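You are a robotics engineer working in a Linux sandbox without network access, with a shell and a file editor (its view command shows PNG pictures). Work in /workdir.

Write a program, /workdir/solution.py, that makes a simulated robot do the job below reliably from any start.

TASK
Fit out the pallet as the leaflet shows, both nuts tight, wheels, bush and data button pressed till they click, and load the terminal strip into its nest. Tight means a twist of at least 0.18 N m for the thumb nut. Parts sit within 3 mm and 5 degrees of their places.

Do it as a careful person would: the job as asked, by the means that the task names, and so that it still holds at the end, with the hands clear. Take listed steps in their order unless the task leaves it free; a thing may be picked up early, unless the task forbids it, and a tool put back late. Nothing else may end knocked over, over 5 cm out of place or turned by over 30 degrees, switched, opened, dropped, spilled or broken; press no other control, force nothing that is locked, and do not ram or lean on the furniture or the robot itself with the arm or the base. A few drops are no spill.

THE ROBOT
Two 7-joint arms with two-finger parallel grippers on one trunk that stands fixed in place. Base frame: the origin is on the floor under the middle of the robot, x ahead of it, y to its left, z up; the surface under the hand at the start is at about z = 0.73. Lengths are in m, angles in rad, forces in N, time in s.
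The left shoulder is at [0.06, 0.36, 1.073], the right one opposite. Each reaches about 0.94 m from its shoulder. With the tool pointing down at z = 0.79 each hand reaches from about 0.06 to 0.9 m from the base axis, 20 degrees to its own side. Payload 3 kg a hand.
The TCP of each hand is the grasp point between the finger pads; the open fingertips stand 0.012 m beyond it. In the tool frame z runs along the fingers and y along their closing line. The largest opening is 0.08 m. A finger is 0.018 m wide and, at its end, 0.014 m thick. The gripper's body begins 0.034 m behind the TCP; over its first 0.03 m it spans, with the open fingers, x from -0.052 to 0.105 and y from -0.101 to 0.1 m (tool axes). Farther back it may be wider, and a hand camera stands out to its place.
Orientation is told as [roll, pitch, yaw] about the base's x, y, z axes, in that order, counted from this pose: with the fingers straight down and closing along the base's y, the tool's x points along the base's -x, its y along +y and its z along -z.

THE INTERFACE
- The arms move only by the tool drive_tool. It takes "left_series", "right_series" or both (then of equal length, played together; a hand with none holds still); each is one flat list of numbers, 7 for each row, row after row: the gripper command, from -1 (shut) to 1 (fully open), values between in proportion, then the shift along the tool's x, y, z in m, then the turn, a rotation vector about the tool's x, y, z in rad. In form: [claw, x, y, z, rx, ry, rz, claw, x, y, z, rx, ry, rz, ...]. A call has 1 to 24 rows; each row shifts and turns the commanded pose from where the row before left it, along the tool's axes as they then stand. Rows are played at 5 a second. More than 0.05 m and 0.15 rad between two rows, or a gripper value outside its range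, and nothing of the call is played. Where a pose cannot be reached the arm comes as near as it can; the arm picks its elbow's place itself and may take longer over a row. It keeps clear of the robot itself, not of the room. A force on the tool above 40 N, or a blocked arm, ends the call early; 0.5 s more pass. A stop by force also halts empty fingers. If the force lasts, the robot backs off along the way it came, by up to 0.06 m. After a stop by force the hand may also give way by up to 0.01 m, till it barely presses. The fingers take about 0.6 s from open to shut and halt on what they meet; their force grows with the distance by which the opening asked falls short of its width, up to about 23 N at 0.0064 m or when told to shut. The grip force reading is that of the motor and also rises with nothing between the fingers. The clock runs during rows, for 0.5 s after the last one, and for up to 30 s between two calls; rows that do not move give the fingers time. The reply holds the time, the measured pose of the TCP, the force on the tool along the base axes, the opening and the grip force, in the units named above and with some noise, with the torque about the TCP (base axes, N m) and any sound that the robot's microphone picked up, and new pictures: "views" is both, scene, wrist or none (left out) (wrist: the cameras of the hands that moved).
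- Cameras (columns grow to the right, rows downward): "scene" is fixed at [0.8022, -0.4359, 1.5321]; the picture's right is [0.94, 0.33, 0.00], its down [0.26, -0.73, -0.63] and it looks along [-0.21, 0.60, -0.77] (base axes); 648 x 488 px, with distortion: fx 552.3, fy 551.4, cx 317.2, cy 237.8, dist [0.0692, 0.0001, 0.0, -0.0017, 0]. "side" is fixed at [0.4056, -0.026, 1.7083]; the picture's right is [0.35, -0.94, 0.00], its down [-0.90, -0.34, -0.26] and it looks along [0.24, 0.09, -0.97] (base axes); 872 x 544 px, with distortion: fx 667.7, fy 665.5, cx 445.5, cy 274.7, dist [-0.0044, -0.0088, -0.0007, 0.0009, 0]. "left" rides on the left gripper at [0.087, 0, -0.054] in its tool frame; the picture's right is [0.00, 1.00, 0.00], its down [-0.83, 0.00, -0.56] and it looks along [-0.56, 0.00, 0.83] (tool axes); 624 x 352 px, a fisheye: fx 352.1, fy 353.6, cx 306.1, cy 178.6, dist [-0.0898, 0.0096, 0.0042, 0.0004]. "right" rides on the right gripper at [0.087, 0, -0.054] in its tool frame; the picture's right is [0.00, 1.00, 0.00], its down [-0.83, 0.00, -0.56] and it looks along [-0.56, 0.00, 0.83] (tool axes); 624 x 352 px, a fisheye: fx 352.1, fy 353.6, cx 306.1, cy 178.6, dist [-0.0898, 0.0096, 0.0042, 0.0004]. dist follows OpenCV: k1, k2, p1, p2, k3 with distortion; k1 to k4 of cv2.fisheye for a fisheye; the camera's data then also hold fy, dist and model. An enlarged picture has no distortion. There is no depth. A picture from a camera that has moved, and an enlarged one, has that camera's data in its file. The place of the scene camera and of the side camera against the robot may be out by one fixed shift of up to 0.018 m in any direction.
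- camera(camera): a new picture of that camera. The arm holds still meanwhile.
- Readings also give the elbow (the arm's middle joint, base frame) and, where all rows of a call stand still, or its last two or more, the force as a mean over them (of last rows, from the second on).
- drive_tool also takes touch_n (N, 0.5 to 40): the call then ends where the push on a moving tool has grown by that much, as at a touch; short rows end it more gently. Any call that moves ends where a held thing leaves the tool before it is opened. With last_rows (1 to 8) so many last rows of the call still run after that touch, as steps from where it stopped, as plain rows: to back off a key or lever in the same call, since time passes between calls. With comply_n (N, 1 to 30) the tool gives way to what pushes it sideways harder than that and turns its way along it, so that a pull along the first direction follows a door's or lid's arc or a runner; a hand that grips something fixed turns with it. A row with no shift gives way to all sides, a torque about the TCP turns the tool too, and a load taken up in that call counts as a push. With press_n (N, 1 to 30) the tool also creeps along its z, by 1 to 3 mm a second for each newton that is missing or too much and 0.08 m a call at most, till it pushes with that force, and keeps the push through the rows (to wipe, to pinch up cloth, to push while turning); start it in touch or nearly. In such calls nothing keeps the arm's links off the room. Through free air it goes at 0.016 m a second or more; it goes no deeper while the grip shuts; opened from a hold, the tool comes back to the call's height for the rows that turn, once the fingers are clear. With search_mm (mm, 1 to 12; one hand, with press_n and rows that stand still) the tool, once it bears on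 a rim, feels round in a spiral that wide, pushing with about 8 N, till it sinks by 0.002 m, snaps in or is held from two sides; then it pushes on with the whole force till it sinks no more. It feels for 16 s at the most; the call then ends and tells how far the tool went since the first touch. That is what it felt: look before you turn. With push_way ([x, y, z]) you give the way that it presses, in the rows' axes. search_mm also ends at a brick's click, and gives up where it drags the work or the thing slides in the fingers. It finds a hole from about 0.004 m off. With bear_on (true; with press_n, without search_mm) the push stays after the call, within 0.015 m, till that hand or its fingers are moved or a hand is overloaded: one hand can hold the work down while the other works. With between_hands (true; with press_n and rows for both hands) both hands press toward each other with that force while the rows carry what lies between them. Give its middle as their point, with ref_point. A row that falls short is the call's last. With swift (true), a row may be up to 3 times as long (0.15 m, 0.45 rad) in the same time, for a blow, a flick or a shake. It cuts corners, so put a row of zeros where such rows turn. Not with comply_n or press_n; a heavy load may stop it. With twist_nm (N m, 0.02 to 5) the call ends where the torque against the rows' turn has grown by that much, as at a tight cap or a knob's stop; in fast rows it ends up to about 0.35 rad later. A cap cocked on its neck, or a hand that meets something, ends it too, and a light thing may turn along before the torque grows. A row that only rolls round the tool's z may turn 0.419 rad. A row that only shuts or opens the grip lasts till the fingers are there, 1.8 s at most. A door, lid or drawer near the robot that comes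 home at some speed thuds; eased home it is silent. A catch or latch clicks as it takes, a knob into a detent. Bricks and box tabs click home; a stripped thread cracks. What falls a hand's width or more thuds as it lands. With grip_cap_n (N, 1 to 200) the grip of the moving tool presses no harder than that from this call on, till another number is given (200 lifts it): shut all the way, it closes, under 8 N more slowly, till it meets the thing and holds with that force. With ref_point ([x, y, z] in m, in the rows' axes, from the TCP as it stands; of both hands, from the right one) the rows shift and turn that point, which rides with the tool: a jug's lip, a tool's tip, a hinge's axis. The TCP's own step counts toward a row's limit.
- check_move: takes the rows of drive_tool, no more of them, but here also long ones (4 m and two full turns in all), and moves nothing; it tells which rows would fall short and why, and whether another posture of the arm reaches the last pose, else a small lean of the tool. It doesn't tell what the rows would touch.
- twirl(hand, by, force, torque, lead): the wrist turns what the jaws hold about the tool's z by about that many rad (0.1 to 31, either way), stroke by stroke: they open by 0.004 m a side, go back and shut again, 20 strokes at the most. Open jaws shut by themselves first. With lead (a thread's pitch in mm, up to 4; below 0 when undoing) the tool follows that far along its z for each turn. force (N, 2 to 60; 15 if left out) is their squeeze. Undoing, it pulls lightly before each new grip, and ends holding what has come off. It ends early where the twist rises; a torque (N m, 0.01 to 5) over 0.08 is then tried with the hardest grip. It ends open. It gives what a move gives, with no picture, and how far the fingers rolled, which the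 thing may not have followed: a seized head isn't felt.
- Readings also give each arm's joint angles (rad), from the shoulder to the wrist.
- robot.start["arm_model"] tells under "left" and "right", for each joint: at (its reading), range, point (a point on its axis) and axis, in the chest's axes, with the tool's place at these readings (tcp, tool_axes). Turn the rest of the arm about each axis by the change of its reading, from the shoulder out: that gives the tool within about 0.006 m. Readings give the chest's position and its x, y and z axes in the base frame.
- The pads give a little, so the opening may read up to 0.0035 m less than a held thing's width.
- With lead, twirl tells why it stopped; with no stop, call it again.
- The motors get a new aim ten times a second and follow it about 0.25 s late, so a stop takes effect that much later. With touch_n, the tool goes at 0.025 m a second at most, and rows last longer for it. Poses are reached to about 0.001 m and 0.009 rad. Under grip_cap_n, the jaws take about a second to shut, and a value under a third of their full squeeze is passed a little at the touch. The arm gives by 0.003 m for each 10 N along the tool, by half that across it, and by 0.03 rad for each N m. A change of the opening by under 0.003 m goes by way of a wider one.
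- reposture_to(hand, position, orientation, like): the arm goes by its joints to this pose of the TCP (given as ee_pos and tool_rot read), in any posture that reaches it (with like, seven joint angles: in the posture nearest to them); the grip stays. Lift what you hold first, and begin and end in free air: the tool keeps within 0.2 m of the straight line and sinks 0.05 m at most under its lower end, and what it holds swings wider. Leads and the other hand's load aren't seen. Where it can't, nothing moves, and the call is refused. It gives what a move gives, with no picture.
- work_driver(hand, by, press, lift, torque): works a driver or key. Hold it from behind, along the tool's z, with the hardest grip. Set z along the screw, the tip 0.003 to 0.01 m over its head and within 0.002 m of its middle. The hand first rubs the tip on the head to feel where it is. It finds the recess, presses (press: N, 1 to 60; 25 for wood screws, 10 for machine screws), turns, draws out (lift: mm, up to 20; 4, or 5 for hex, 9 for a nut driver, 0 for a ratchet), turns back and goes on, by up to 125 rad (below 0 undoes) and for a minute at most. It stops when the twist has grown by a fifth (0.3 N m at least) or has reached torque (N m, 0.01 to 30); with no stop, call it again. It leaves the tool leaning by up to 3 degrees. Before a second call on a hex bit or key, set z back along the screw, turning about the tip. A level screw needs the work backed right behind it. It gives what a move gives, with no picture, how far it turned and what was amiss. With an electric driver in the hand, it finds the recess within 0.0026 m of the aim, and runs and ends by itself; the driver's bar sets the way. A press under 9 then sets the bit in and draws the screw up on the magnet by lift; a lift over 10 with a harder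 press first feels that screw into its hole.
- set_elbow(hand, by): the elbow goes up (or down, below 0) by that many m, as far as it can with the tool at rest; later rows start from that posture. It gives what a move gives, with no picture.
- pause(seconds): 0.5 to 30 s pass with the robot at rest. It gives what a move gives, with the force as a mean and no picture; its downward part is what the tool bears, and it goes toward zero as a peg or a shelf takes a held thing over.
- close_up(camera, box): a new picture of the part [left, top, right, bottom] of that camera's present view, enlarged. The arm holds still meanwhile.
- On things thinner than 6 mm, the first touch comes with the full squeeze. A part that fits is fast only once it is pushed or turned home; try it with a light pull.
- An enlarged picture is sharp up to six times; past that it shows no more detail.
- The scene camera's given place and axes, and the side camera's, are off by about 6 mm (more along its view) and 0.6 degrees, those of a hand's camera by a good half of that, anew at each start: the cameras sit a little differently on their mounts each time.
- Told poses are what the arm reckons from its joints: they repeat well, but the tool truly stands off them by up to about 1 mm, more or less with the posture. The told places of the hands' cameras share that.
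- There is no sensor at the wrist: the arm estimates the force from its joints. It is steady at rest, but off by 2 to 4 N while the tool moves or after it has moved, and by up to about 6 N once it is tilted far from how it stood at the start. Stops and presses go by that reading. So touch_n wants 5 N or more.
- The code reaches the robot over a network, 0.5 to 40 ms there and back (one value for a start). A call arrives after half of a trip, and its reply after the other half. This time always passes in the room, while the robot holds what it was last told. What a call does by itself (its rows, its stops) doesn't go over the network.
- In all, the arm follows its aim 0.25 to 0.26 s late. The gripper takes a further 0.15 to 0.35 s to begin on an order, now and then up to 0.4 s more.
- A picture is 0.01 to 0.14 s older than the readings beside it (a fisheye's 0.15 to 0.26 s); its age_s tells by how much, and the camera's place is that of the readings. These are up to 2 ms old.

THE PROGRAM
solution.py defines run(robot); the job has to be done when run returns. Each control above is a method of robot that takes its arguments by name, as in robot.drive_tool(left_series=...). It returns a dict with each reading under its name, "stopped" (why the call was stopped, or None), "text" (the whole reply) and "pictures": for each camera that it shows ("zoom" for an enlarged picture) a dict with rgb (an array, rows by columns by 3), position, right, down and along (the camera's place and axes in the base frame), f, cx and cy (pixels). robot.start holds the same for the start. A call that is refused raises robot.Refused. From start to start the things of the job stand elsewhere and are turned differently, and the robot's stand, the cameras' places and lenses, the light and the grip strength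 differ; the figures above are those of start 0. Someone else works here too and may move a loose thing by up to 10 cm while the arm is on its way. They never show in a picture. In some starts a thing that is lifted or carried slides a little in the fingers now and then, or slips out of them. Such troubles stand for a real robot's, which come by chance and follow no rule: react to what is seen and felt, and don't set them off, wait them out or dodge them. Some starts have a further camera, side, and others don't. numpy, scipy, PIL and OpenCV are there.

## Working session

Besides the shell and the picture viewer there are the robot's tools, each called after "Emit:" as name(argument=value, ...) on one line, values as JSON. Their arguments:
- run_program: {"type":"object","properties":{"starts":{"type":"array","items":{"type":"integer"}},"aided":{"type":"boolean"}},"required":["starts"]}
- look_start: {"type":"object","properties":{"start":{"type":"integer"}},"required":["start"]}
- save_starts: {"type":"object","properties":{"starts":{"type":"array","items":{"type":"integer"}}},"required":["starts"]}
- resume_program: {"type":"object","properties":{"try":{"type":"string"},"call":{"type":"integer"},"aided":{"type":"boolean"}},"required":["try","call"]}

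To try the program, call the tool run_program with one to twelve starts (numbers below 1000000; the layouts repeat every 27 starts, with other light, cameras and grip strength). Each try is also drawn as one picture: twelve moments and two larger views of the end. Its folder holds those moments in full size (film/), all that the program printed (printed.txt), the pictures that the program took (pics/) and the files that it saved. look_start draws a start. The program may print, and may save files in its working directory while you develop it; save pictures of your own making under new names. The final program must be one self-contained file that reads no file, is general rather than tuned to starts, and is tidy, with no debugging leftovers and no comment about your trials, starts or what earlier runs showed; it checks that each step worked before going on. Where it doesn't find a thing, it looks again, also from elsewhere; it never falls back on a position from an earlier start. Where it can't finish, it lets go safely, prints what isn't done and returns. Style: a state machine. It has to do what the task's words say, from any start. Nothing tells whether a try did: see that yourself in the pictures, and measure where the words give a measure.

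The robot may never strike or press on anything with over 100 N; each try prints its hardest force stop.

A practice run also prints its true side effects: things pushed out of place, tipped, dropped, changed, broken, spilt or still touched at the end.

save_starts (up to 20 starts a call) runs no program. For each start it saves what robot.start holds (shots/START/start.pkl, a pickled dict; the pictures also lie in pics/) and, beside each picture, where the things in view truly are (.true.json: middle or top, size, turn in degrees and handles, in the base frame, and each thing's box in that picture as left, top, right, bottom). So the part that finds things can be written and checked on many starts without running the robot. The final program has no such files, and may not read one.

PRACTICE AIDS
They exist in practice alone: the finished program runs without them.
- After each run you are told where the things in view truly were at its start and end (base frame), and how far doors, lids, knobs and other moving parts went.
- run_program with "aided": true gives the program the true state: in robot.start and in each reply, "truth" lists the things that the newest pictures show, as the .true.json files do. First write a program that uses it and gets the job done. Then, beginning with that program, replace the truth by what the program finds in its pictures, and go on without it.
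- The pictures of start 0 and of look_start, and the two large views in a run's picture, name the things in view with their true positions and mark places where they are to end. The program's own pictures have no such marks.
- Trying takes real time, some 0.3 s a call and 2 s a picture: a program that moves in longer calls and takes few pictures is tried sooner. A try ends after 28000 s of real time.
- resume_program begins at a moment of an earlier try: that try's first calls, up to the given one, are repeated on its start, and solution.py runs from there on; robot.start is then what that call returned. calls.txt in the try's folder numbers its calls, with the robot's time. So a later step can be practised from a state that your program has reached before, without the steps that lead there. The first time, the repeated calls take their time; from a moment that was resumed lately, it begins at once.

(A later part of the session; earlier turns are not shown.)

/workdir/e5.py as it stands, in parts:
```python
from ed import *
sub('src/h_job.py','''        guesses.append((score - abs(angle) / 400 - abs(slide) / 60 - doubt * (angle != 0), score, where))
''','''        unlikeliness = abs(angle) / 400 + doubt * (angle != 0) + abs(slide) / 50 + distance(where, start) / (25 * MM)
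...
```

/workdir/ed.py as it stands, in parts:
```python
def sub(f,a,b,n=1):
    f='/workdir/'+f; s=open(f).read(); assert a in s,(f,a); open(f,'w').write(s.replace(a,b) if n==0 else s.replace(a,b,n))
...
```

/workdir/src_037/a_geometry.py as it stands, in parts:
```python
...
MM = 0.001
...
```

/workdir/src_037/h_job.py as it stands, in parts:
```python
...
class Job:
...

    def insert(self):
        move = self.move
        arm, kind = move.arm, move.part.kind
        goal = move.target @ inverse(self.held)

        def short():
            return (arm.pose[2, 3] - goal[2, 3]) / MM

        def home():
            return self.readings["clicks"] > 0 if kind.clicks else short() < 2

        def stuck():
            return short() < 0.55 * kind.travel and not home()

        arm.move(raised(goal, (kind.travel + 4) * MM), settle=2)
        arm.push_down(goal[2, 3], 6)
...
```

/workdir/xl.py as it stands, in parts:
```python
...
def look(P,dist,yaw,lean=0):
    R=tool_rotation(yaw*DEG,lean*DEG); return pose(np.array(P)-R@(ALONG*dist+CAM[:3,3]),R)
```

```bash
cd /workdir && python - <<'EOF'
from ed import sub
sub('src/h_job.py','''    def insert(self):
        move = self.move
''','''    def insert(self):
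        """Sets the part into its seat. One that misses, or tips on the rim, is lifted again for a new look."""
        move = self.move
''')
sub('src/h_job.py','''        def stuck():
            return short() < 0.55 * kind.travel and not home()
''','''        def stuck():
            tipped = kind.clicks and np.linalg.norm((arm.pose - goal)[:2, 3]) > 3 * MM
            return short() < 0.55 * kind.travel and not home() and not tipped
''')
EOF
cat dev.py; cat src/a_geometry.py; sed -n 140,260p src/b_shapes.py
```

```text
"""development helpers: loads the src parts into one namespace"""
import glob,os
def load(upto='z'):
    src=''.join(open(f).read() for f in sorted(glob.glob('/workdir/src/*.py')) if os.path.basename(f)[0]<=upto)
    open('/workdir/built.py','w').write(src)
    return src
def overlay(view,items,scale=1,gain=1.4):
    import cv2,numpy as np
    im=cv2.convertScaleAbs(cv2.resize(view.rgb,None,fx=scale,fy=scale,interpolation=cv2.INTER_CUBIC),alpha=gain)
    cols=[(255,0,255),(0,255,255),(255,255,0),(0,255,0)]
    for k,(shape,where) in enumerate(items):
        _,px,_=view.edge_samples(shape,where)
        for u in (px+.5)*scale-.5: cv2.circle(im,tuple(np.round(u*16).astype(int).tolist()),12,cols[k%4],-1,cv2.LINE_AA,4)
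    return im
def sheet(ims,name,cols=3):
    import cv2,numpy as np
    H=max(i.shape[0] for i in ims); W=max(i.shape[1] for i in ims)
    ims=[np.pad(i,((0,H-i.shape[0]),(0,W-i.shape[1]),(0,0))) for i in ims]
    while len(ims)%cols: ims.append(ims[0]*0)
    cv2.imwrite(name,np.vstack([np.hstack(ims[i:i+cols]) for i in range(0,len(ims),cols)])[:,:,::-1])
if __name__=='__main__': load()
import itertools
import math
import re
from contextlib import suppress
from dataclasses import dataclass
from enum import Enum, auto
from functools import cache, cached_property, lru_cache

import cv2
import numpy as np
from scipy.ndimage import gaussian_filter1d
from scipy.optimize import linear_sum_assignment
from scipy.spatial.transform import Rotation

MM = 0.001
DEG = math.pi / 180
UP = np.array([0.0, 0.0, 1.0])
HANDS = ("left", "right")


# ---------------------------------------------------------------- rigid poses

def turn(vector):
    """Rotation matrix of a rotation vector."""
    return cv2.Rodrigues(np.asarray(vector, float))[0]


def turn_vector(rotation):
    return Rotation.from_matrix(rotation).as_rotvec()


def about_x(angle):
    return turn([angle, 0, 0])


def about_y(angle):
    return turn([0, angle, 0])


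def about_z(angle):
    return turn([0, 0, angle])


def pose(position=(0, 0, 0), rotation=None):
    matrix = np.eye(4)
    matrix[:3, 3] = position
    if rotation is not None:
        matrix[:3, :3] = rotation
    return matrix


def inverse(p):
    return pose(-p[:3, :3].T @ p[:3, 3], p[:3, :3].T)


def apply(p, points):
    return np.asarray(points) @ p[:3, :3].T + p[:3, 3]


def shifted(p, vector):
    return pose(p[:3, 3] + vector, p[:3, :3])


def raised(p, height):
    return shifted(p, height * UP)


def unit(vector):
    return vector / (np.linalg.norm(vector, axis=-1, keepdims=True) + 1e-12)


def square_to(vector, axis):
    """The part of the vector that is square to a unit axis."""
    return vector - (vector * axis).sum(-1, keepdims=True) * axis


def wrap(angle):
    return (angle + math.pi) % (2 * math.pi) - math.pi


def yaw_of(p):
    return math.atan2(p[1, 0], p[0, 0])


def angle_between(a, b):
    return math.acos(np.clip(unit(a) @ unit(b), -1, 1))


def swing(a, b):
    """Smallest rotation that takes direction a to direction b."""
    axis = np.cross(a, b)
    if np.linalg.norm(axis) < 1e-9:
        axis = np.cross(a, [1, 0, 0] if abs(a[0]) < 0.9 else [0, 1, 0])
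    return turn(unit(axis) * angle_between(a, b))


def level_at(p, height):
    """The pose, made level and put at that height."""
    return pose([*p[:2, 3], height], about_z(yaw_of(p)))


def distance(p, q):
    return float(np.linalg.norm(p[:3, 3] - q[:3, 3]))


END_OVER_END = np.diag([1.0, -1.0, -1.0, 1.0])
TOOL_DOWN = np.diag([-1.0, 1.0, -1.0])


def tool_rotation(yaw, lean=0.0):
    """Fingers down, turned by yaw; a positive lean tips the hand toward its camera's side."""
    return about_z(yaw) @ about_y(-lean) @ TOOL_DOWN
BUTTON_HOLE = (49, 0)
FLAG_SLOT = (-50, 24)
POCKET = (-7, 0)


def pallet_shape():
    shape = Shape(3).block(*PLATE_HALF, -PLATE_THICKNESS, 0, foot=False)
    shape.recess(FLAG_SLOT, (2.43, 13.5), 0).ring(6.5, 0, BUSH_HOLE).ring(5.25, 0, BUTTON_HOLE)
    for at in DOWEL_HOLES:
        shape.ring(4.27, 0, at)
    for at in POSTS:
        shape.cylinder(4, 1.5, 14, at).ring(2.8, 15.2, at).solid(True, (*at, 14.5), (3, 3, 0.6))
    for at in STUDS:
        shape.solid(True, (*at, 15), (3, 3, 15))
    return shape


def nest_shape():
    shape = Shape(2.5).block(28, 76, -8, 8).recess(POCKET, (15.5, 44.5), 8, depth=5.4)
    for at in DOWEL_HOLES:
        shape.ring(4.6, 8, at, (90, 90)).ring(4.6, -8, at, (-90, -90))
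    for at in STUDS:
        shape.ring(4.15, 8, at, (90, 90)).ring(4.15, -8, at, (-90, -90))
    return shape


def strip_shape():
    shape = Shape(2).block(15, 44, -8, 8)
    for side, index in itertools.product((-1, 1), range(12)):
        shape.ring(1.9, 8.05, (side * 9.85, (index - 5.5) * 7.22), (90, 90))
    return shape


def dowel_shape():
    shape = Shape(1).cylinder(4, -16.6, 16.6)
    for end in (-1, 1):
        shape.ring(2.8, 18 * end, faces=(90 * end, 45 * end)).ring(4, 16.6 * end, faces=(45 * end, 0))
        shape.solid(True, (0, 0, 17.3 * end), (2.8, 2.8, 0.7))
    return shape


def wheel_shape():
    shape = Shape(1).cylinder(13, -5, 5)
    for end in (-1, 1):
        shape.ring(12.85, 5.85 * end, faces=(90 * end, 0)).ring(4.25, 5 * end, faces=(135 * end, 135 * end))
    return shape


def nut_shape():
    shape = Shape(1, roughness=0.6).cylinder(12.7, -5, 5).cylinder(7, -10, -5)
    shape.ring(12.5, 5).ring(12.5, -5, faces=(-90, 0)).ring(3.4, 5, faces=(90, 90))
    return shape.ring(7, -10, faces=(-90, 0)).ring(3.4, -10, faces=(-90, -90))


def bush_shape():
    shape = Shape(1).cylinder(9, -6, 5).cylinder(6, -14.3, -6)
    shape.ring(8.85, 5.85).ring(9, -6, faces=(-90, 0)).ring(4, 5, faces=(135, 135))
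    return shape.ring(5.8, -14.6, faces=(-90, 0))


def button_shape():
    shape = Shape(1).cylinder(12, -5.5, 4).cylinder(5, -13.8, -5.5)
    shape.ring(10.5, 5.5, faces=(90, 45)).ring(12, 4, faces=(45, 0)).ring(12, -5.5, faces=(-90, 0))
    return shape.ring(4.8, -14.1, faces=(-90, 0)).solid(True, (0, 0, 4.7), (10.5, 10.5, 0.8))


def flag_shape():
    return Shape(1).block(2, 13, -15.8, 15.8).recess((0, 0), (0.8, 11.8), 17).solid(False, (0, 0, 0), (0.8, 11.8, 17))


# Places on the kit's board in mm, from the middle of its top.
BOARD_HALF = (130, 310)
BOARD_THICKNESS = 10
DOWEL_HOLDERS = ((-70, 135), (-5, 135))
FLAG_HOLDER = (0, -140)
WALL_ASIDE, TABLE_AHEAD = 540, 160
LEAFLET_HALF_WIDTH, LEAFLET_HEIGHT, LEAFLET_DEPTH = 210, 265, 153


def holders_shape():
    shape = Shape(10)
    for at, radius, height in (*((at, 9, 12) for at in DOWEL_HOLDERS), ((0, -205), 11, 10), ((0, -270), 10, 10)):
        shape.ring(radius, height, at).solid(True, (*at, height / 2), (radius, radius, height / 2))
    return shape.recess(FLAG_HOLDER, (7, 18), 10).solid(False, (*FLAG_HOLDER, 5), (7, 18, 5))


def board_shape():
    return holders_shape().block(*BOARD_HALF, -BOARD_THICKNESS, 0)


def surroundings_shape():
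    """Where the hands keep out, seen from the board: the kit to its right and the wall to its left."""
    shape = Shape(1).solid(False, (50, -450, 0), (200, 55, 18)).solid(False, (150, -700, 0), (300, 195, 250))
    return shape.solid(False, (0, WALL_ASIDE + 140, 0), (600, 150, 600))


def leaflet_shape():
    """The sloping card, from the middle of its foot; a fine stair stands for its body."""
    shape, half, back, steps = Shape(8), LEAFLET_HALF_WIDTH, LEAFLET_DEPTH, 50
    shape.line((0, -half, 1), (0, half, 1), UP, UP)
    for y in (-half, half):
        shape.line((0, y, 1), (back, y, LEAFLET_HEIGHT), UP, UP)
    for step in range(steps):
        front, top = (step + 1) / steps * back, (step + 1) / steps * LEAFLET_HEIGHT
        shape.solid(False, ((front + back) / 2, 0, top / 2), ((back - front) / 2, half, top / 2))
    return shape


def hand_shape(opening):
    """A hand in its tool frame, with the fingers that far apart."""
    shape, gap = Shape(1), opening / MM / 2
    for side in (-1, 1):
        for near, far, thickness, half_width in FINGER_SECTIONS:
            shape.solid(False, (0, side * (gap + thickness / 2), (near + far) / 2),
                        (half_width, thickness / 2, (far - near) / 2))
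    return shape


# A finger along the tool's z: from, to, thickness and half width in mm.
FINGER_SECTIONS = ((4, 12.5, 14, 9), (-12, 4, 17, 9.5), (-22, -12, 22, 10.5), (-34, -22, 27, 11))
```

```bash
cd /workdir && cat src/c_vision.py
```

```text
# ---------------------------------------------------------------- pictures and model fitting

class View:
    """A picture with its camera, and the things known to stand in front of others in it."""

    def __init__(self, picture, correction=None):
        self.rgb = picture["rgb"]
        axes = np.column_stack([picture[key] for key in ("right", "down", "along")])
        self.told = pose(picture["position"], Rotation.from_matrix(axes).as_matrix())
        self.pose = self.told if correction is None else self.told @ correction
        self.focal = np.array([picture["f"], picture.get("fy", picture["f"])])
        self.centre = np.array([picture["cx"], picture["cy"]])
        self.size = np.array(self.rgb.shape[1::-1])
        self.lens = picture["dist"] if picture.get("model") == "fisheye" else None
        self.screens = []

    @property
    @lru_cache(maxsize=3)
    def log(self):
        return np.log(cv2.GaussianBlur(self.rgb.astype(np.float32), (0, 0), 0.7) + 12)

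    @property
    def eye(self):
        return self.pose[:3, 3]

    def project(self, points):
        return pixels_of(apply(inverse(self.pose), np.atleast_2d(points)), self.focal, self.centre, self.lens)

    def ray(self, pixel):
        flat = (np.asarray(pixel) - self.centre) / self.focal
        if self.lens is not None:
            flat = cv2.fisheye.undistortPoints(flat.reshape(1, 1, 2), np.eye(3), np.array(self.lens))[0, 0]
        return unit(self.pose[:3, :3] @ np.append(flat, 1))

    def on_level(self, pixel, height):
        ray = self.ray(pixel)
        return self.eye + ray * (height - self.eye[2]) / ray[2]

    def pixel_size(self, point):
        return np.linalg.norm(point - self.eye) / self.focal[0]

    def shows(self, points):
        """Which points are inside the picture and not behind a known thing."""
        pixels = self.project(points)
        return (pixels > 3).all(1) & (pixels < self.size - 4).all(1) & ~screened(points, self.eye, self.screens)

    def edge_samples(self, shape, where):
        """The part's edges in view: their points in space, their pixels and their normals there."""
        points, tangents = shape.seen_edges(apply(inverse(where), self.eye))
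        points, tangents = apply(where, points), tangents @ where[:3, :3].T
        shown = self.shows(points)
        points, tangents = points[shown], tangents[shown]
        pixels = self.project(points)
        along = unit(self.project(points + 0.1 * MM * tangents) - pixels)
        return points, pixels, np.c_[-along[:, 1], along[:, 0]]

    def slopes_across(self, pixels, normals, reach, blur):
        """Colour change per pixel along each normal, at the returned offsets."""
        step = max(0.5, blur / 2)
        count = math.ceil((reach + 2 * blur + 1) / step)
        offsets = np.arange(-count, count + 1) * step
        line = pixels[:, None] + normals[:, None] * offsets[:, None]
        along = np.c_[normals[:, 1], -normals[:, 0]][:, None]
        profile = sum(cv2.remap(self.log, (line + side * along).astype(np.float32), None, cv2.INTER_LINEAR,
                                borderMode=cv2.BORDER_REPLICATE) for side in (-3, -1.5, 0, 1.5, 3)) / 5
        slope = gaussian_filter1d(profile, blur / step, axis=1, order=1) / step
        return offsets, np.linalg.norm(slope, axis=2)

    def nearest_edges(self, pixels, normals, reach):
        """For each pixel the offset of the best edge within reach, and that edge's clearness."""
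        blur = max(0.8, reach / 8)
        offsets, slope = self.slopes_across(pixels, normals, reach, blur)
        inner = slope[:, 1:-1]
        peak = (inner >= slope[:, 2:]) & (inner >= slope[:, :-2]) & (np.abs(offsets[1:-1]) <= reach)
        best = np.argmax(peak * inner * np.exp(-(offsets[1:-1] / reach) ** 2), 1)
        rows = np.arange(len(pixels))
        before, top, after = (slope[rows, best + k] for k in range(3))
        fine = np.clip((before - after) / np.minimum(2 * (before - 2 * top + after), -1e-9), -0.5, 0.5)
        contrast = top * math.hypot(blur, 1.1)
        clearness = peak[rows, best] * np.clip((contrast - 0.025) / 0.045, 0, 1)
        return offsets[best + 1] + fine * (offsets[1] - offsets[0]), clearness

    @lru_cache(maxsize=2)
    def edge_map(self, blur):
        """For eight directions of an edge's normal, how clear such an edge is at each pixel."""
        smooth = cv2.GaussianBlur(self.log, (0, 0), blur)
        across, down = (cv2.Sobel(smooth, cv2.CV_32F, *order, ksize=1) / 2 for order in ((1, 0), (0, 1)))
        slopes = (np.linalg.norm(across * math.cos(a) + down * math.sin(a), axis=2) for a in np.arange(8) * math.pi / 8)
        return np.array([np.float16(slope / (slope + 0.06 / math.hypot(blur, 1.1))) for slope in slopes])

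    def clutter(self, shape, where):
        """The share of a part's plain faces on which edges show."""
        points = apply(where, shape.cloud[~shape.hides(shape.cloud, apply(inverse(where), self.eye), -0.15 * MM)])
        pixels, edges = self.project(points[self.shows(points)]), self.edge_samples(shape, where)[1]
        apart = np.linalg.norm(pixels[:, None] - edges, axis=2).min(1, initial=np.inf)
        columns, rows = pixels[apart > 1.8 * MM / self.pixel_size(where[:3, 3])].round().astype(int).T
        return (self.edge_map(2)[:, rows, columns].max(0) > 0.6).sum() / max(len(rows), 1)

    def best_shift(self, shape, where, reach):
        """The pose, moved across the line of sight by up to reach, where its edges show best."""
        _, pixels, normals = self.edge_samples(shape, where)
        size = self.pixel_size(where[:3, 3])
        step = max(1, round(0.5 * MM / size))
        steps = np.arange(-int(reach / size / step), int(reach / size / step) + 1) * step
        shifts = np.stack(np.meshgrid(steps, steps), -1).reshape(-1, 2)
        spots = np.clip(pixels[::2].round().astype(int) + shifts[:, None], 0, self.size - 1)
        directions = (np.arctan2(normals[::2, 1], normals[::2, 0]) * 8 / math.pi).round().astype(int) % 8
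        best = shifts[self.edge_map(step)[directions, spots[..., 1], spots[..., 0]].sum(1, np.float32).argmax()]
        origin = self.project(where[:3, 3])[0]
        return shifted(where, (self.ray(origin + best) - self.ray(origin)) * np.linalg.norm(where[:3, 3] - self.eye))


def screened(points, eye, things):
    """Which points lie behind one of the things, as seen from the eye."""
    behind = np.zeros(len(points), bool)
    for shape, where in things:
        back = inverse(where)
        behind |= shape.hides(apply(back, points), apply(back, eye), 0.4 * MM)
    return behind


def pixels_of(local, focal, centre, lens):
    """Pixels of points given in a camera's frame; lens holds a fisheye's coefficients."""
    if lens is None:
        return local[:, :2] / np.maximum(local[:, 2:], 1e-3) * focal + centre
    radius = np.linalg.norm(local[:, :2], axis=1) + 1e-12
    angle = np.arctan2(radius, local[:, 2])
    bent = angle * (1 + sum(k * angle ** (2 * i + 2) for i, k in enumerate(lens)))
    return local[:, :2] * (bent / radius)[:, None] * focal + centre


def edge_equations(view, shape, where, reach):
    """Linearised edge errors in m: their points, their gradients in space, their values, weights."""
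    points, pixels, normals = view.edge_samples(shape, where)
    if len(points) == 0:
        return points, points, np.zeros(0), np.zeros(0)
    size = view.pixel_size(where[:3, 3])
    offsets, clearness = view.nearest_edges(pixels, normals, max(reach / size, 2))
    gradient = np.stack([((view.project(points + 1e-5 * axis) - pixels) * normals).sum(1) / 1e-5
                         for axis in np.eye(3)], 1)
    return points, gradient * size, offsets * size, clearness


def robust_solve(rows, errors, weights, scale, prior_rows, prior_errors):
    """Least squares that discounts errors beyond scale; the prior's rows are in standard deviations."""
    step = np.zeros(rows.shape[1])
    for widen in (3, 2, 1, 1):
        weight = weights / (1 + ((errors - rows @ step) / (scale * widen)) ** 2) / (3 * scale) ** 2
        normal = (rows.T * weight) @ rows + prior_rows.T @ prior_rows
        step = np.linalg.solve(normal, (rows.T * weight) @ errors + prior_rows.T @ prior_errors)
    return step


def nudged(where, step):
    return pose(where[:3, 3] + step[:3], turn(step[3:]) @ where[:3, :3])


def difference(a, b):
    """Shift and turn, along the base axes, from pose b to pose a."""
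    return np.r_[a[:3, 3] - b[:3, 3], turn_vector(a[:3, :3] @ b[:3, :3].T)]


def fit(shape, start, views, slack, reaches=(2, 1.2, 0.7, 0.4), axes=None, prior=None):
    """Refines a pose by the part's edges. slack is how far (mm, degrees) it may differ from the prior
    along and about the axes. Returns the pose and the share of its edges that were found."""
    prior = start if prior is None else prior
    axes = np.eye(3) if axes is None else axes
    prior_rows = np.kron(np.eye(2), axes.T) / (np.array(slack) * np.repeat([MM, DEG], 3))[:, None]
    where = start
    for reach in np.array(reaches) * MM:
        points, gradient, errors, weights = (
            np.concatenate(part) for part in zip(*(edge_equations(v, shape, where, reach) for v in views)))
        if weights.sum() < 8:
            return where, 0.0
        rows = np.c_[gradient, np.cross(points - where[:3, 3], gradient)]
        pull = prior_rows @ difference(prior, where)
        where = nudged(where, robust_solve(rows, errors, weights, reach / 4, prior_rows, pull))
    return where, agreement(shape, where, views)


def fit_level(shape, start, view, slack, reaches):
    """Refines the pose of a thing that stands level at a known height; slack is in mm and degrees."""
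    where, score = fit(shape, start, [view], (slack[0], slack[0], 0.1, 0.05, 0.05, slack[1]), reaches)
    return level_at(where, start[2, 3]), score


def agreement(shape, where, views):
    """The share of the part's edges that the pictures show where they should be."""
    found, total = 0.0, 0
    for view in views:
        tolerance = max(shape.roughness, 0.9 * view.pixel_size(where[:3, 3]))
        _, _, errors, clearness = edge_equations(view, shape, where, 1.5 * tolerance)
        found += (clearness * (np.abs(errors) < tolerance)).sum()
        total += len(errors)
    return found / max(total, 20)


def calibrate(views, shape, start):
    """How a hand's camera truly sits, from pictures of one still part: (correction, part's pose)."""
    correction, where = np.eye(4), start
    spread = np.r_[[5 * MM] * 3, [0.6 * DEG] * 3, [30 * MM] * 2, 0.4 * MM, [0.1 * DEG] * 2, 10 * DEG]
    for reach in np.array([8, 5, 3, 2, 1.2, 0.8, 0.6, 0.6]) * MM:
        blocks = []
        for view in views:
            view.pose = view.told @ correction
            points, gradient, errors, weights = edge_equations(view, shape, where, reach)
            local, slope = apply(inverse(view.pose), points), gradient @ view.pose[:3, :3]
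            blocks.append(np.c_[-slope, -np.cross(local, slope), gradient,
                                np.cross(points - where[:3, 3], gradient), errors, weights])
        table = np.vstack(blocks)
        pull = np.r_[difference(np.eye(4), correction), difference(start, where)] / spread
        step = robust_solve(table[:, :12], table[:, 12], table[:, 13], reach / 3, np.diag(1 / spread), pull)
        correction = correction @ pose(step[:3], turn(step[3:6]))
        where = nudged(where, step[6:])
    for view in views:
        view.pose = view.told @ correction
    return correction, where
```

```bash
cd /workdir && cat src/f_finding.py
```

```text
# ---------------------------------------------------------------- finding things

# Log brightness, log red/green and log blue/green, each less that of the kit's green board.
PALETTE = {"board": (0, 0, 0), "table": (0.25, 0.15, 0.13), "grey": (0.45, 0.26, 0.05),
           "black": (-0.6, 0.18, 0.25), "yellow": (0.1, 0.44, -0.55), "orange": (0.1, 0.8, -0.3),
           "red": (0, 0.9, 0.12), "blue": (0.1, -0.03, 0.36)}
BOARD_TONE = np.float32([4.45, -0.25, -0.03])
PALE = ("grey", "white")
RECOGNISED, PLAIN_RECOGNISED = 0.55, 0.65  # the latter for a part that is little more than two lines


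def colours_of(tone):
    """For each name of the palette, where that is the nearest colour."""
    apart = [(((tone - np.float32(entry)) * np.float32([0.22, 1, 1])) ** 2).sum(-1) for entry in PALETTE.values()]
    nearest = np.argmin(apart, 0)
    return {name: nearest == index for index, name in enumerate(PALETTE)}


def largest_patch(mask):
    """Its cells."""
    count, labels, stats, _ = cv2.connectedComponentsWithStats(mask)
    return np.argwhere(labels == 1 + (stats[1:, cv2.CC_STAT_AREA].argmax() if count > 1 else 0))


class Plan:
    """A picture redrawn on a level as seen from straight above, and sorted into colours."""

    def __init__(self, view, middle, half, cell, board_tone=None):
        self.view, self.cell = view, cell
        self.corner = middle - np.array([*half, 0])
        counts = (2 * np.array(half) / cell).astype(int)
        self.points = self.point(np.stack(np.indices(counts), -1))
        pixels = view.project(self.points.reshape(-1, 3)).reshape(*counts, 2).astype(np.float32)
        self.shown = ((pixels > 1) & (pixels < view.size - 2)).all(-1)
        self.open = self.shown.copy()
        for shape, where in view.screens:
            self.cover(shape, where, 10 * MM)
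        red, green, blue = cv2.split(cv2.remap(view.log, pixels, None, cv2.INTER_LINEAR))
        tone = np.stack([(red + green + blue) / 3, red - green, blue - green], -1)
        if board_tone is None:
            on_board = colours_of(tone - BOARD_TONE)["board"] & self.open
            board_tone = np.median(tone[on_board], 0) if on_board.sum() > 2000 else BOARD_TONE
        self.board_tone = board_tone
        self.colours = colours_of(tone - board_tone)
        light = np.clip((tone[..., 0] - board_tone[0]) * self.open * 100 + 100, 0, 255).astype(np.uint8)
        around = cv2.medianBlur(light, 2 * round(30 * MM / cell) + 1)
        self.colours["white"] = self.colours["grey"] & (light > around.astype(int) + 12)
        self.taken = np.zeros_like(self.open)  # by known parts, on which only a large one can lie

    def point(self, cells):
        return self.corner + np.concatenate([cells, np.zeros_like(cells[..., :1])], -1) * self.cell

    def disc(self, radius):
        return cv2.getStructuringElement(cv2.MORPH_ELLIPSE, (2 * round(radius / self.cell) + 1,) * 2)

    def outline(self, shape, where, margin=0.0):
        """Where a thing appears on the plan."""
        mask, eye = np.zeros(self.points.shape[:2], np.uint8), self.view.eye
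        for hull in shape.hulls():
            rays = unit(apply(where, hull) - eye)
            points = eye + rays * (self.corner[2] - eye[2]) / np.minimum(rays[:, 2:], -0.05)
            cells = ((points - self.corner)[:, 1::-1] / self.cell).round().astype(np.int32)
            cv2.fillConvexPoly(mask, cv2.convexHull(cells), 1)
        return cv2.dilate(mask, self.disc(margin)) > 0

    def cover(self, shape, where, margin=3 * MM):
        """Leaves a known thing out of all further search."""
        self.open &= ~self.outline(shape, where, margin)

    def smoothed(self, mask, gaps, specks):
        """The mask without gaps and specks of those radii."""
        mask = cv2.morphologyEx(mask.astype(np.uint8), cv2.MORPH_CLOSE, self.disc(gaps))
        return cv2.morphologyEx(mask, cv2.MORPH_OPEN, self.disc(specks))

    def rectangle(self, mask):
        """The level pose, long side along y, and the size of the largest patch."""
        cells = largest_patch(mask)
        if not len(cells):
            return None, np.zeros(2)
        middle, size, angle = cv2.minAreaRect(cells.astype(np.float32))
        yaw = wrap(2 * (angle + 90 * (size[0] > size[1])) * DEG) / 2
        return pose(self.point(np.array(middle)), about_z(yaw)), np.sort(size) * self.cell

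    def best_spot(self, kind):
        """The level pose where the plan looks most like that kind of part, or None."""
        mask = (self.colours[kind.colour] & self.open & (kind.large | ~self.taken)).astype(np.uint8)
        if kind.spins == ROUND:
            radius = kind.width * MM / 2
            inner, outer, hole = self.disc(0.8 * radius), self.disc(1.5 * radius), self.disc(0.4 * radius)
            inner, rim, hole = (np.pad(part, (len(outer) - len(part)) // 2) for part in (inner, self.disc(1.15 * radius), hole))
            kernel = (inner - hole) / (inner - hole).sum() - (outer - rim) / (outer - rim).sum() * 0.8
            share = cv2.GaussianBlur(cv2.filter2D(mask.astype(np.float32), -1, kernel), (0, 0), 1.5 * MM / self.cell)
            return pose(self.points.reshape(-1, 3)[share.argmax()]) if share.max() > 0.42 else None
        return self.rectangle(self.smoothed(mask, 4 * MM, max(kind.width, 10) * MM / 3))[0]

    def spots(self, kind):
        """Such poses, one after the other."""
        for _ in range(20):
            spot = self.best_spot(kind)
            if spot is None:
                return
            yield spot
            self.colours[kind.colour] &= ~self.outline(kind.shape, spot, 2 * MM)


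def stray_spots(view, pallet):
    """Places where the plate shows edges that belong to nothing known; a pale part on it stands out by no more."""
    def widened(mask, by):
        return cv2.dilate(mask.astype(np.uint8), cv2.getStructuringElement(cv2.MORPH_ELLIPSE, (2 * by + 1,) * 2)) > 0

    half = np.array(PLATE_HALF)
    cells = np.stack(np.indices(2 * half + 1), -1)
    points = apply(pallet, np.concatenate([cells - half, np.ones_like(cells[..., :1])], -1) * MM)
    hidden = ~view.shows(points.reshape(-1, 3)).reshape(cells.shape[:2])
    rims = np.zeros_like(hidden)
    rims[tuple((PALLET.edges[PALLET.edges[:, 0, 2] == 0, 0, :2] / MM + half).round().astype(int).T)] = True
    pixels = view.project(points.reshape(-1, 3)).reshape(cells.shape).astype(np.float32)
    strength = cv2.remap(np.float32(view.edge_map(2).max(0)), pixels, None, cv2.INTER_LINEAR)
    stray = (strength > 0.6) & ~widened(hidden, 6) & ~widened(rims, 5)
    count, labels = cv2.connectedComponents(widened(stray, 4).astype(np.uint8))
    patches = sorted((points[stray & (labels == label)] for label in range(1, count)), key=len, reverse=True)
    return [pose((patch.min(0) + patch.max(0)) / 2) for patch in patches[:2] if len(patch) > 30]


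def find_board(view):
    plan = Plan(view, np.array([0.75, 0.05, BOARD_TOP]), (0.3, 0.6), 2 * MM)
    where, size = plan.rectangle(plan.smoothed(plan.colours["board"] & plan.open, 0, 3 * MM))
    if np.abs(size - 2 * MM * np.array(BOARD_HALF)).max() > 25 * MM:
        return None
    return fit_level(BOARD, where, view, (15, 2), (12, 8, 5, 3))[0]


def find_pallet(view, board):
    """The pallet as a grey plate or, with parts on it, as the large patch that is not the board."""
    plan = Plan(view, raised(board, PLATE_THICKNESS * MM)[:3, 3], (0.2, 0.33), 2 * MM)
    for mask in (plan.colours["grey"], ~plan.colours["board"]):
        where, size = plan.rectangle(plan.smoothed(mask & plan.open & plan.outline(BOARD_SLAB, board), 2 * MM, 20 * MM))
        if np.abs(size - 2 * MM * np.array(PLATE_HALF)).max() < 20 * MM:
            return fit_level(PALLET, where, view, (10, 4), (10, 6, 4, 2.5))[0]
    return None


def find_leaflet(view, board):
    """The leaflet behind the board: first along the board's edge by its white, then by its outline."""
    behind = board @ pose((BOARD_HALF[0] * MM + 8 * MM, 0, -BOARD_THICKNESS * MM))
    board_tone = Plan(view, board[:3, 3], (0.12, 0.3), 3 * MM).board_tone
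    plan = Plan(view, apply(behind, [0.03, 0, 0.035]), (0.008, 0.4), 2 * MM, board_tone)
    votes = ((1.0 * ~(plan.colours["table"] | plan.colours["board"]) - 0.5) * plan.open).sum(0)
    best = np.convolve(votes, np.ones(LEAFLET_HALF_WIDTH + 1), "same").argmax()
    start = shifted(behind, [0, plan.points[0, best, 1] - behind[1, 3], 0])
    return fit_level(LEAFLET, start, view, (9, 1.5), (12, 8, 5, 3))[0]


def tilted(rings):
    """Rotations that tilt the z axis by each (degrees, count) in so many directions."""
    return [about_z(2 * math.pi * index / count) @ about_x(tilt * DEG) for tilt, count in rings for index in range(count)]


def postures(kind, heading):
    """The ways that a part commonly lies. heading is its long side's turn."""
    if kind.spins == ROUND:
        return tilted(((0, 1), (20, 8), (38, 10), (56, 12), (90, 18), (180, 1)))
    if kind is FLAG:
        return [about_z(heading + yaw * DEG) @ about_y(tilt * DEG)
                for tilt, yaws in ((0, (0, 90)), (90, range(0, 180, 15))) for yaw in yaws]
    tilts = (np.eye(3), about_x(8 * DEG), about_x(-8 * DEG), about_y(15 * DEG), about_y(-15 * DEG),
             about_y(90 * DEG), about_y(180 * DEG))
    return [about_z(heading + yaw) @ tilt for tilt in tilts for yaw in (0, math.pi)]


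def leaning(heading):
    """The ways that a block leans on something with one long side up."""
    return [about_z(heading + yaw * DEG) @ about_x(pitch * DEG) @ about_y(roll * DEG)
            for yaw, pitch, roll in itertools.product((-10, 0, 10), (-10, 0, 10), (-50, -38, -25, 25, 38, 50))]


ODD_TILTS = ((72, 16), (108, 16), (125, 12), (142, 10), (160, 8))
BLOCK_FLIPS = (np.eye(3), about_y(math.pi), about_z(math.pi), about_x(math.pi))


def flipped(kind, where):
    """The unlike poses in which a block fills the same space, beginning with that one."""
    middle = pose(kind.shape.solids[0][1])
    return [where @ middle @ pose(rotation=flip) @ inverse(middle) for flip in BLOCK_FLIPS[:4 // kind.spins]]


def outlined(kind, spot, view):
    """Poses in which a block would fill the patch of its colour near the spot; some of it may be hidden."""
    def placings(rotations):
        wanted = normals @ view.eye - np.abs(normals @ rotations) @ half
        weights = np.ones_like(wanted)
        for _ in range(5):
            weighted = normals.T * weights[:, None]
            middles = np.linalg.solve(weighted @ normals + 0.01 * np.eye(3), weighted @ wanted[..., None] + 0.01 * spot[:3, 3:])[..., 0]
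            excess = (middles @ normals.T - wanted) / MM
            stress = np.where(excess > 0, 1, 3)
            weights = stress / (1 + (excess / 2) ** 2)
        return middles, (stress * np.log1p((excess / 2) ** 2)).sum(1)

    plan = Plan(view, spot[:3, 3], (1.4 * kind.radius + 0.02,) * 2, 0.6 * MM)
    patch = plan.point(largest_patch(plan.smoothed(plan.colours[kind.colour] & plan.shown, 2 * MM, kind.width * MM / 10)))
    if not len(patch):
        return
    outward = np.array([about_z(angle * DEG)[:, 0] for angle in range(0, 360, 10)])
    normals = unit(np.cross(patch[(patch @ outward.T).argmax(0)] - view.eye, np.cross(UP, outward)))
    (_, middle, half), chance = kind.shape.solids[0], np.random.default_rng(0)
    rotations = Rotation.from_quat(chance.normal(size=(6000, 4))).as_matrix()
    costs = placings(rotations)[1]
    for _ in range(8):
        rough = rotations[costs.argmin()]
        costs[np.abs(np.einsum("nij,ij->nj", rotations, rough)).min(1) > math.cos(20 * DEG)] = np.inf
        near = Rotation.from_rotvec(chance.normal(0, 4 * DEG, (400, 3))).as_matrix() @ rough
        middles, fine = placings(near)
        yield from flipped(kind, pose(middles[fine.argmin()], near[fine.argmin()]) @ pose(-middle))


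def facing(kind, where, way):
    """The same pose, told with the part's z along that way if both its ends look alike."""
    return where @ END_OVER_END if kind.ends_alike and where[:3, 2] @ way < 0 else where


def righted(kind, where, way=UP):
    """The same pose, told facing that way and with a round part's x level."""
    where = facing(kind, where, way)
    if kind.spins != ROUND:
        return where
    axis = where[:3, 2]
    bearing = math.atan2(axis[0], -axis[1]) if abs(axis[2]) < 0.9999 else 0.0
    return pose(where[:3, 3], about_z(bearing) @ about_x(angle_between(axis, UP)))


def levelled(where):
    """The nearest pose that has one of its axes upright."""
    axis = where[:3, np.abs(where[2, :3]).argmax()]
    return pose(where[:3, 3], swing(axis, UP * np.sign(axis[2])) @ where[:3, :3])


def is_level(where, within):
    return np.linalg.norm(difference(levelled(where), where)[3:]) < within * DEG


def lowered(points, where, view, ground, margin):
    """The poses along the line of sight at which the points lie on the ground, widened by margin."""
    sight = (where[:3, 3] - view.eye) / (where[2, 3] - view.eye[2])
    shifts = np.outer(np.arange(TABLE_TOP, PLATE_TOP + 0.08, MM) - where[2, 3], sight)
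    gaps = ground.gap(apply(where, points) + shifts[:, None], margin)
    firsts = np.flatnonzero(np.diff(gaps > 0, prepend=False) & (gaps > 0))
    return [shifted(where, shifts[first] - sight * min(gaps[first], MM)) for first in firsts] or [where]


def landings(shape, where, view, ground):
    """Where a part may lie along the line of sight: beside thin things, and on them."""
    return lowered(shape.skin, where, view, ground, -3), lowered(shape.cloud, where, view, ground, 0)


def rests(shape, where, ground):
    """Whether a part would stay so: it touches the ground on all sides of its middle."""
    points = apply(where, shape.cloud)
    gaps = points[:, 2] - ground.under(points, 2)
    touching = points[gaps < np.clip(gaps.min(), 0, 3 * MM) + 2.5 * MM] - points.mean(0)
    sides = np.array([about_z(angle * DEG)[0] for angle in range(0, 360, 20)])
    return len(touching) > 0 and (touching @ sides.T).max(0).min() > -2.5 * MM


def credible(kind, where, score, view, ground):
    """The agreement, less for a pose that is mostly hidden, would not stay, sinks into the ground,
    has print for a face, or puts a part's telling side out of sight."""
    shape = kind.shape
    shown = len(view.edge_samples(shape, where)[0]) / max(len(shape.seen_edges(apply(inverse(where), view.eye))[0]), 1)
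    score *= shown if kind is DOWEL else min(2 * shown, 1)
    points = apply(where, shape.cloud)
    if ground.gap(points, 2) > 20 * MM or points[:, 2].min() < TABLE_TOP - 20 * MM:
        return 0.0
    sunk = np.clip(-ground.gap(points, -3) / MM - 0.7, 0, 3)
    score -= max(view.clutter(shape, where) - 0.4, 0) if kind is WHEEL else 0
    upturned = {NEST: 0.3, STRIP: 0.15}.get(kind, 0) * (where[2, 2] < -0.5)
    return score - 0.25 * (not rests(shape, where, ground)) - sunk * (0.02 if kind.large else 0.05) - upturned


def settle(kind, where, view, ground):
    """Refines the pose of a loose part, which lies level if it nearly does. Returns it and how credible it is."""
    def refined(start, slack, tilt):
        low, high = (min(each, key=lambda landing: distance(landing, start)) for each in landings(kind.shape, start, view, ground))
        prior = low if start[2, 3] < low[2, 3] else high if start[2, 3] > high[2, 3] else start
        slack += distance(low, high) / MM / 3
        slacks = (max(slack, 3), max(slack, 3), slack, tilt, tilt, 10)
        found, score = fit(kind.shape, start if tilt > 1 else prior, [view], slacks, (1.5, 1, 0.6, 0.4), prior=prior)
        return found, credible(kind, found, score, view, ground)

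    where, score = refined(where, 1.5, 10)
    on_flat = np.ptp(ground.under(apply(where, kind.shape.skin), 2)) < 2 * MM
    if is_level(where, 25 if on_flat else 10):
        level, level_score = refined(levelled(where), 0.4, 0.1)
        if level_score > score - (0.12 if on_flat else 0.05):
            where, score = level, level_score
    return righted(kind, where), score


def crossed(part, view):
    """The pose, near the line of sight on which a part was last seen, that best fits this view too."""
    sight = unit(part.pose[:3, 3] - part.view.eye)
    guesses = (fit(part.kind.shape, shifted(part.pose, depth * MM * sight), [view, part.view], (6, 6, 6, 15, 15, 15), (3, 2, 1.2, 0.7))
               for depth in range(-24, 25, 4))
    return max(guesses, key=lambda guess: guess[1])[0]


def identify(kind, spot, view, ground, thorough):
    """How a part lies that the view shows near the spot: its pose, and how credible that is."""
    def merit(guess):
        where, score = guess
        return (score - 0.3) * math.sqrt(len(view.edge_samples(shape, where)[0])) * (1 + 0.08 * where[2, 2])

    def landed(rotations, reach):
        for rotation in rotations:
            tried = []
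            for where in itertools.chain(*landings(shape, pose(spot[:3, 3], rotation), view, ground)):
                if all(distance(where, other) > 8 * MM for other in tried):
                    tried.append(where)
                    yield view.best_shift(shape, where, reach * MM)

    def best_from(starts, slack, reaches):
        likeliest = sorted((fit(shape, start, [view], slack, reaches) for start in starts), key=merit, reverse=True)[:8]
        return max((settle(kind, where, view, ground) for where, _ in likeliest), key=merit, default=(spot, 0))

    shape, large = kind.shape, kind.large
    plain = best_from(landed(postures(kind, yaw_of(spot)), 12 if large else 9), (4, 4, 4, 8, 8, 8),
                      (3, 2, 1, 0.6) if large else (1.5, 1, 0.6))
    if plain[1] > 0.75 or not (thorough or large):
        return plain
    if kind.spins == ROUND:
        odd = best_from(landed(tilted(ODD_TILTS), 16), (6, 6, 4, 10, 10, 10), (2, 1.5, 1, 0.6))
    else:
        odd = best_from(outlined(kind, spot, view), (10,) * 6, (4, 2.5, 1.5, 1, 0.6))
    if kind.large and thorough and odd[1] < 0.75:
        rough = best_from(landed(leaning(yaw_of(spot)), 20), (10,) * 6, (4, 2.5, 1.5, 1, 0.6))[0]
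        odd = max([odd, *(settle(kind, start, view, ground) for start in flipped(kind, rough))], key=lambda guess: guess[1])
    return odd if odd[1] > max(0.6, plain[1] + 0.1) else plain
```

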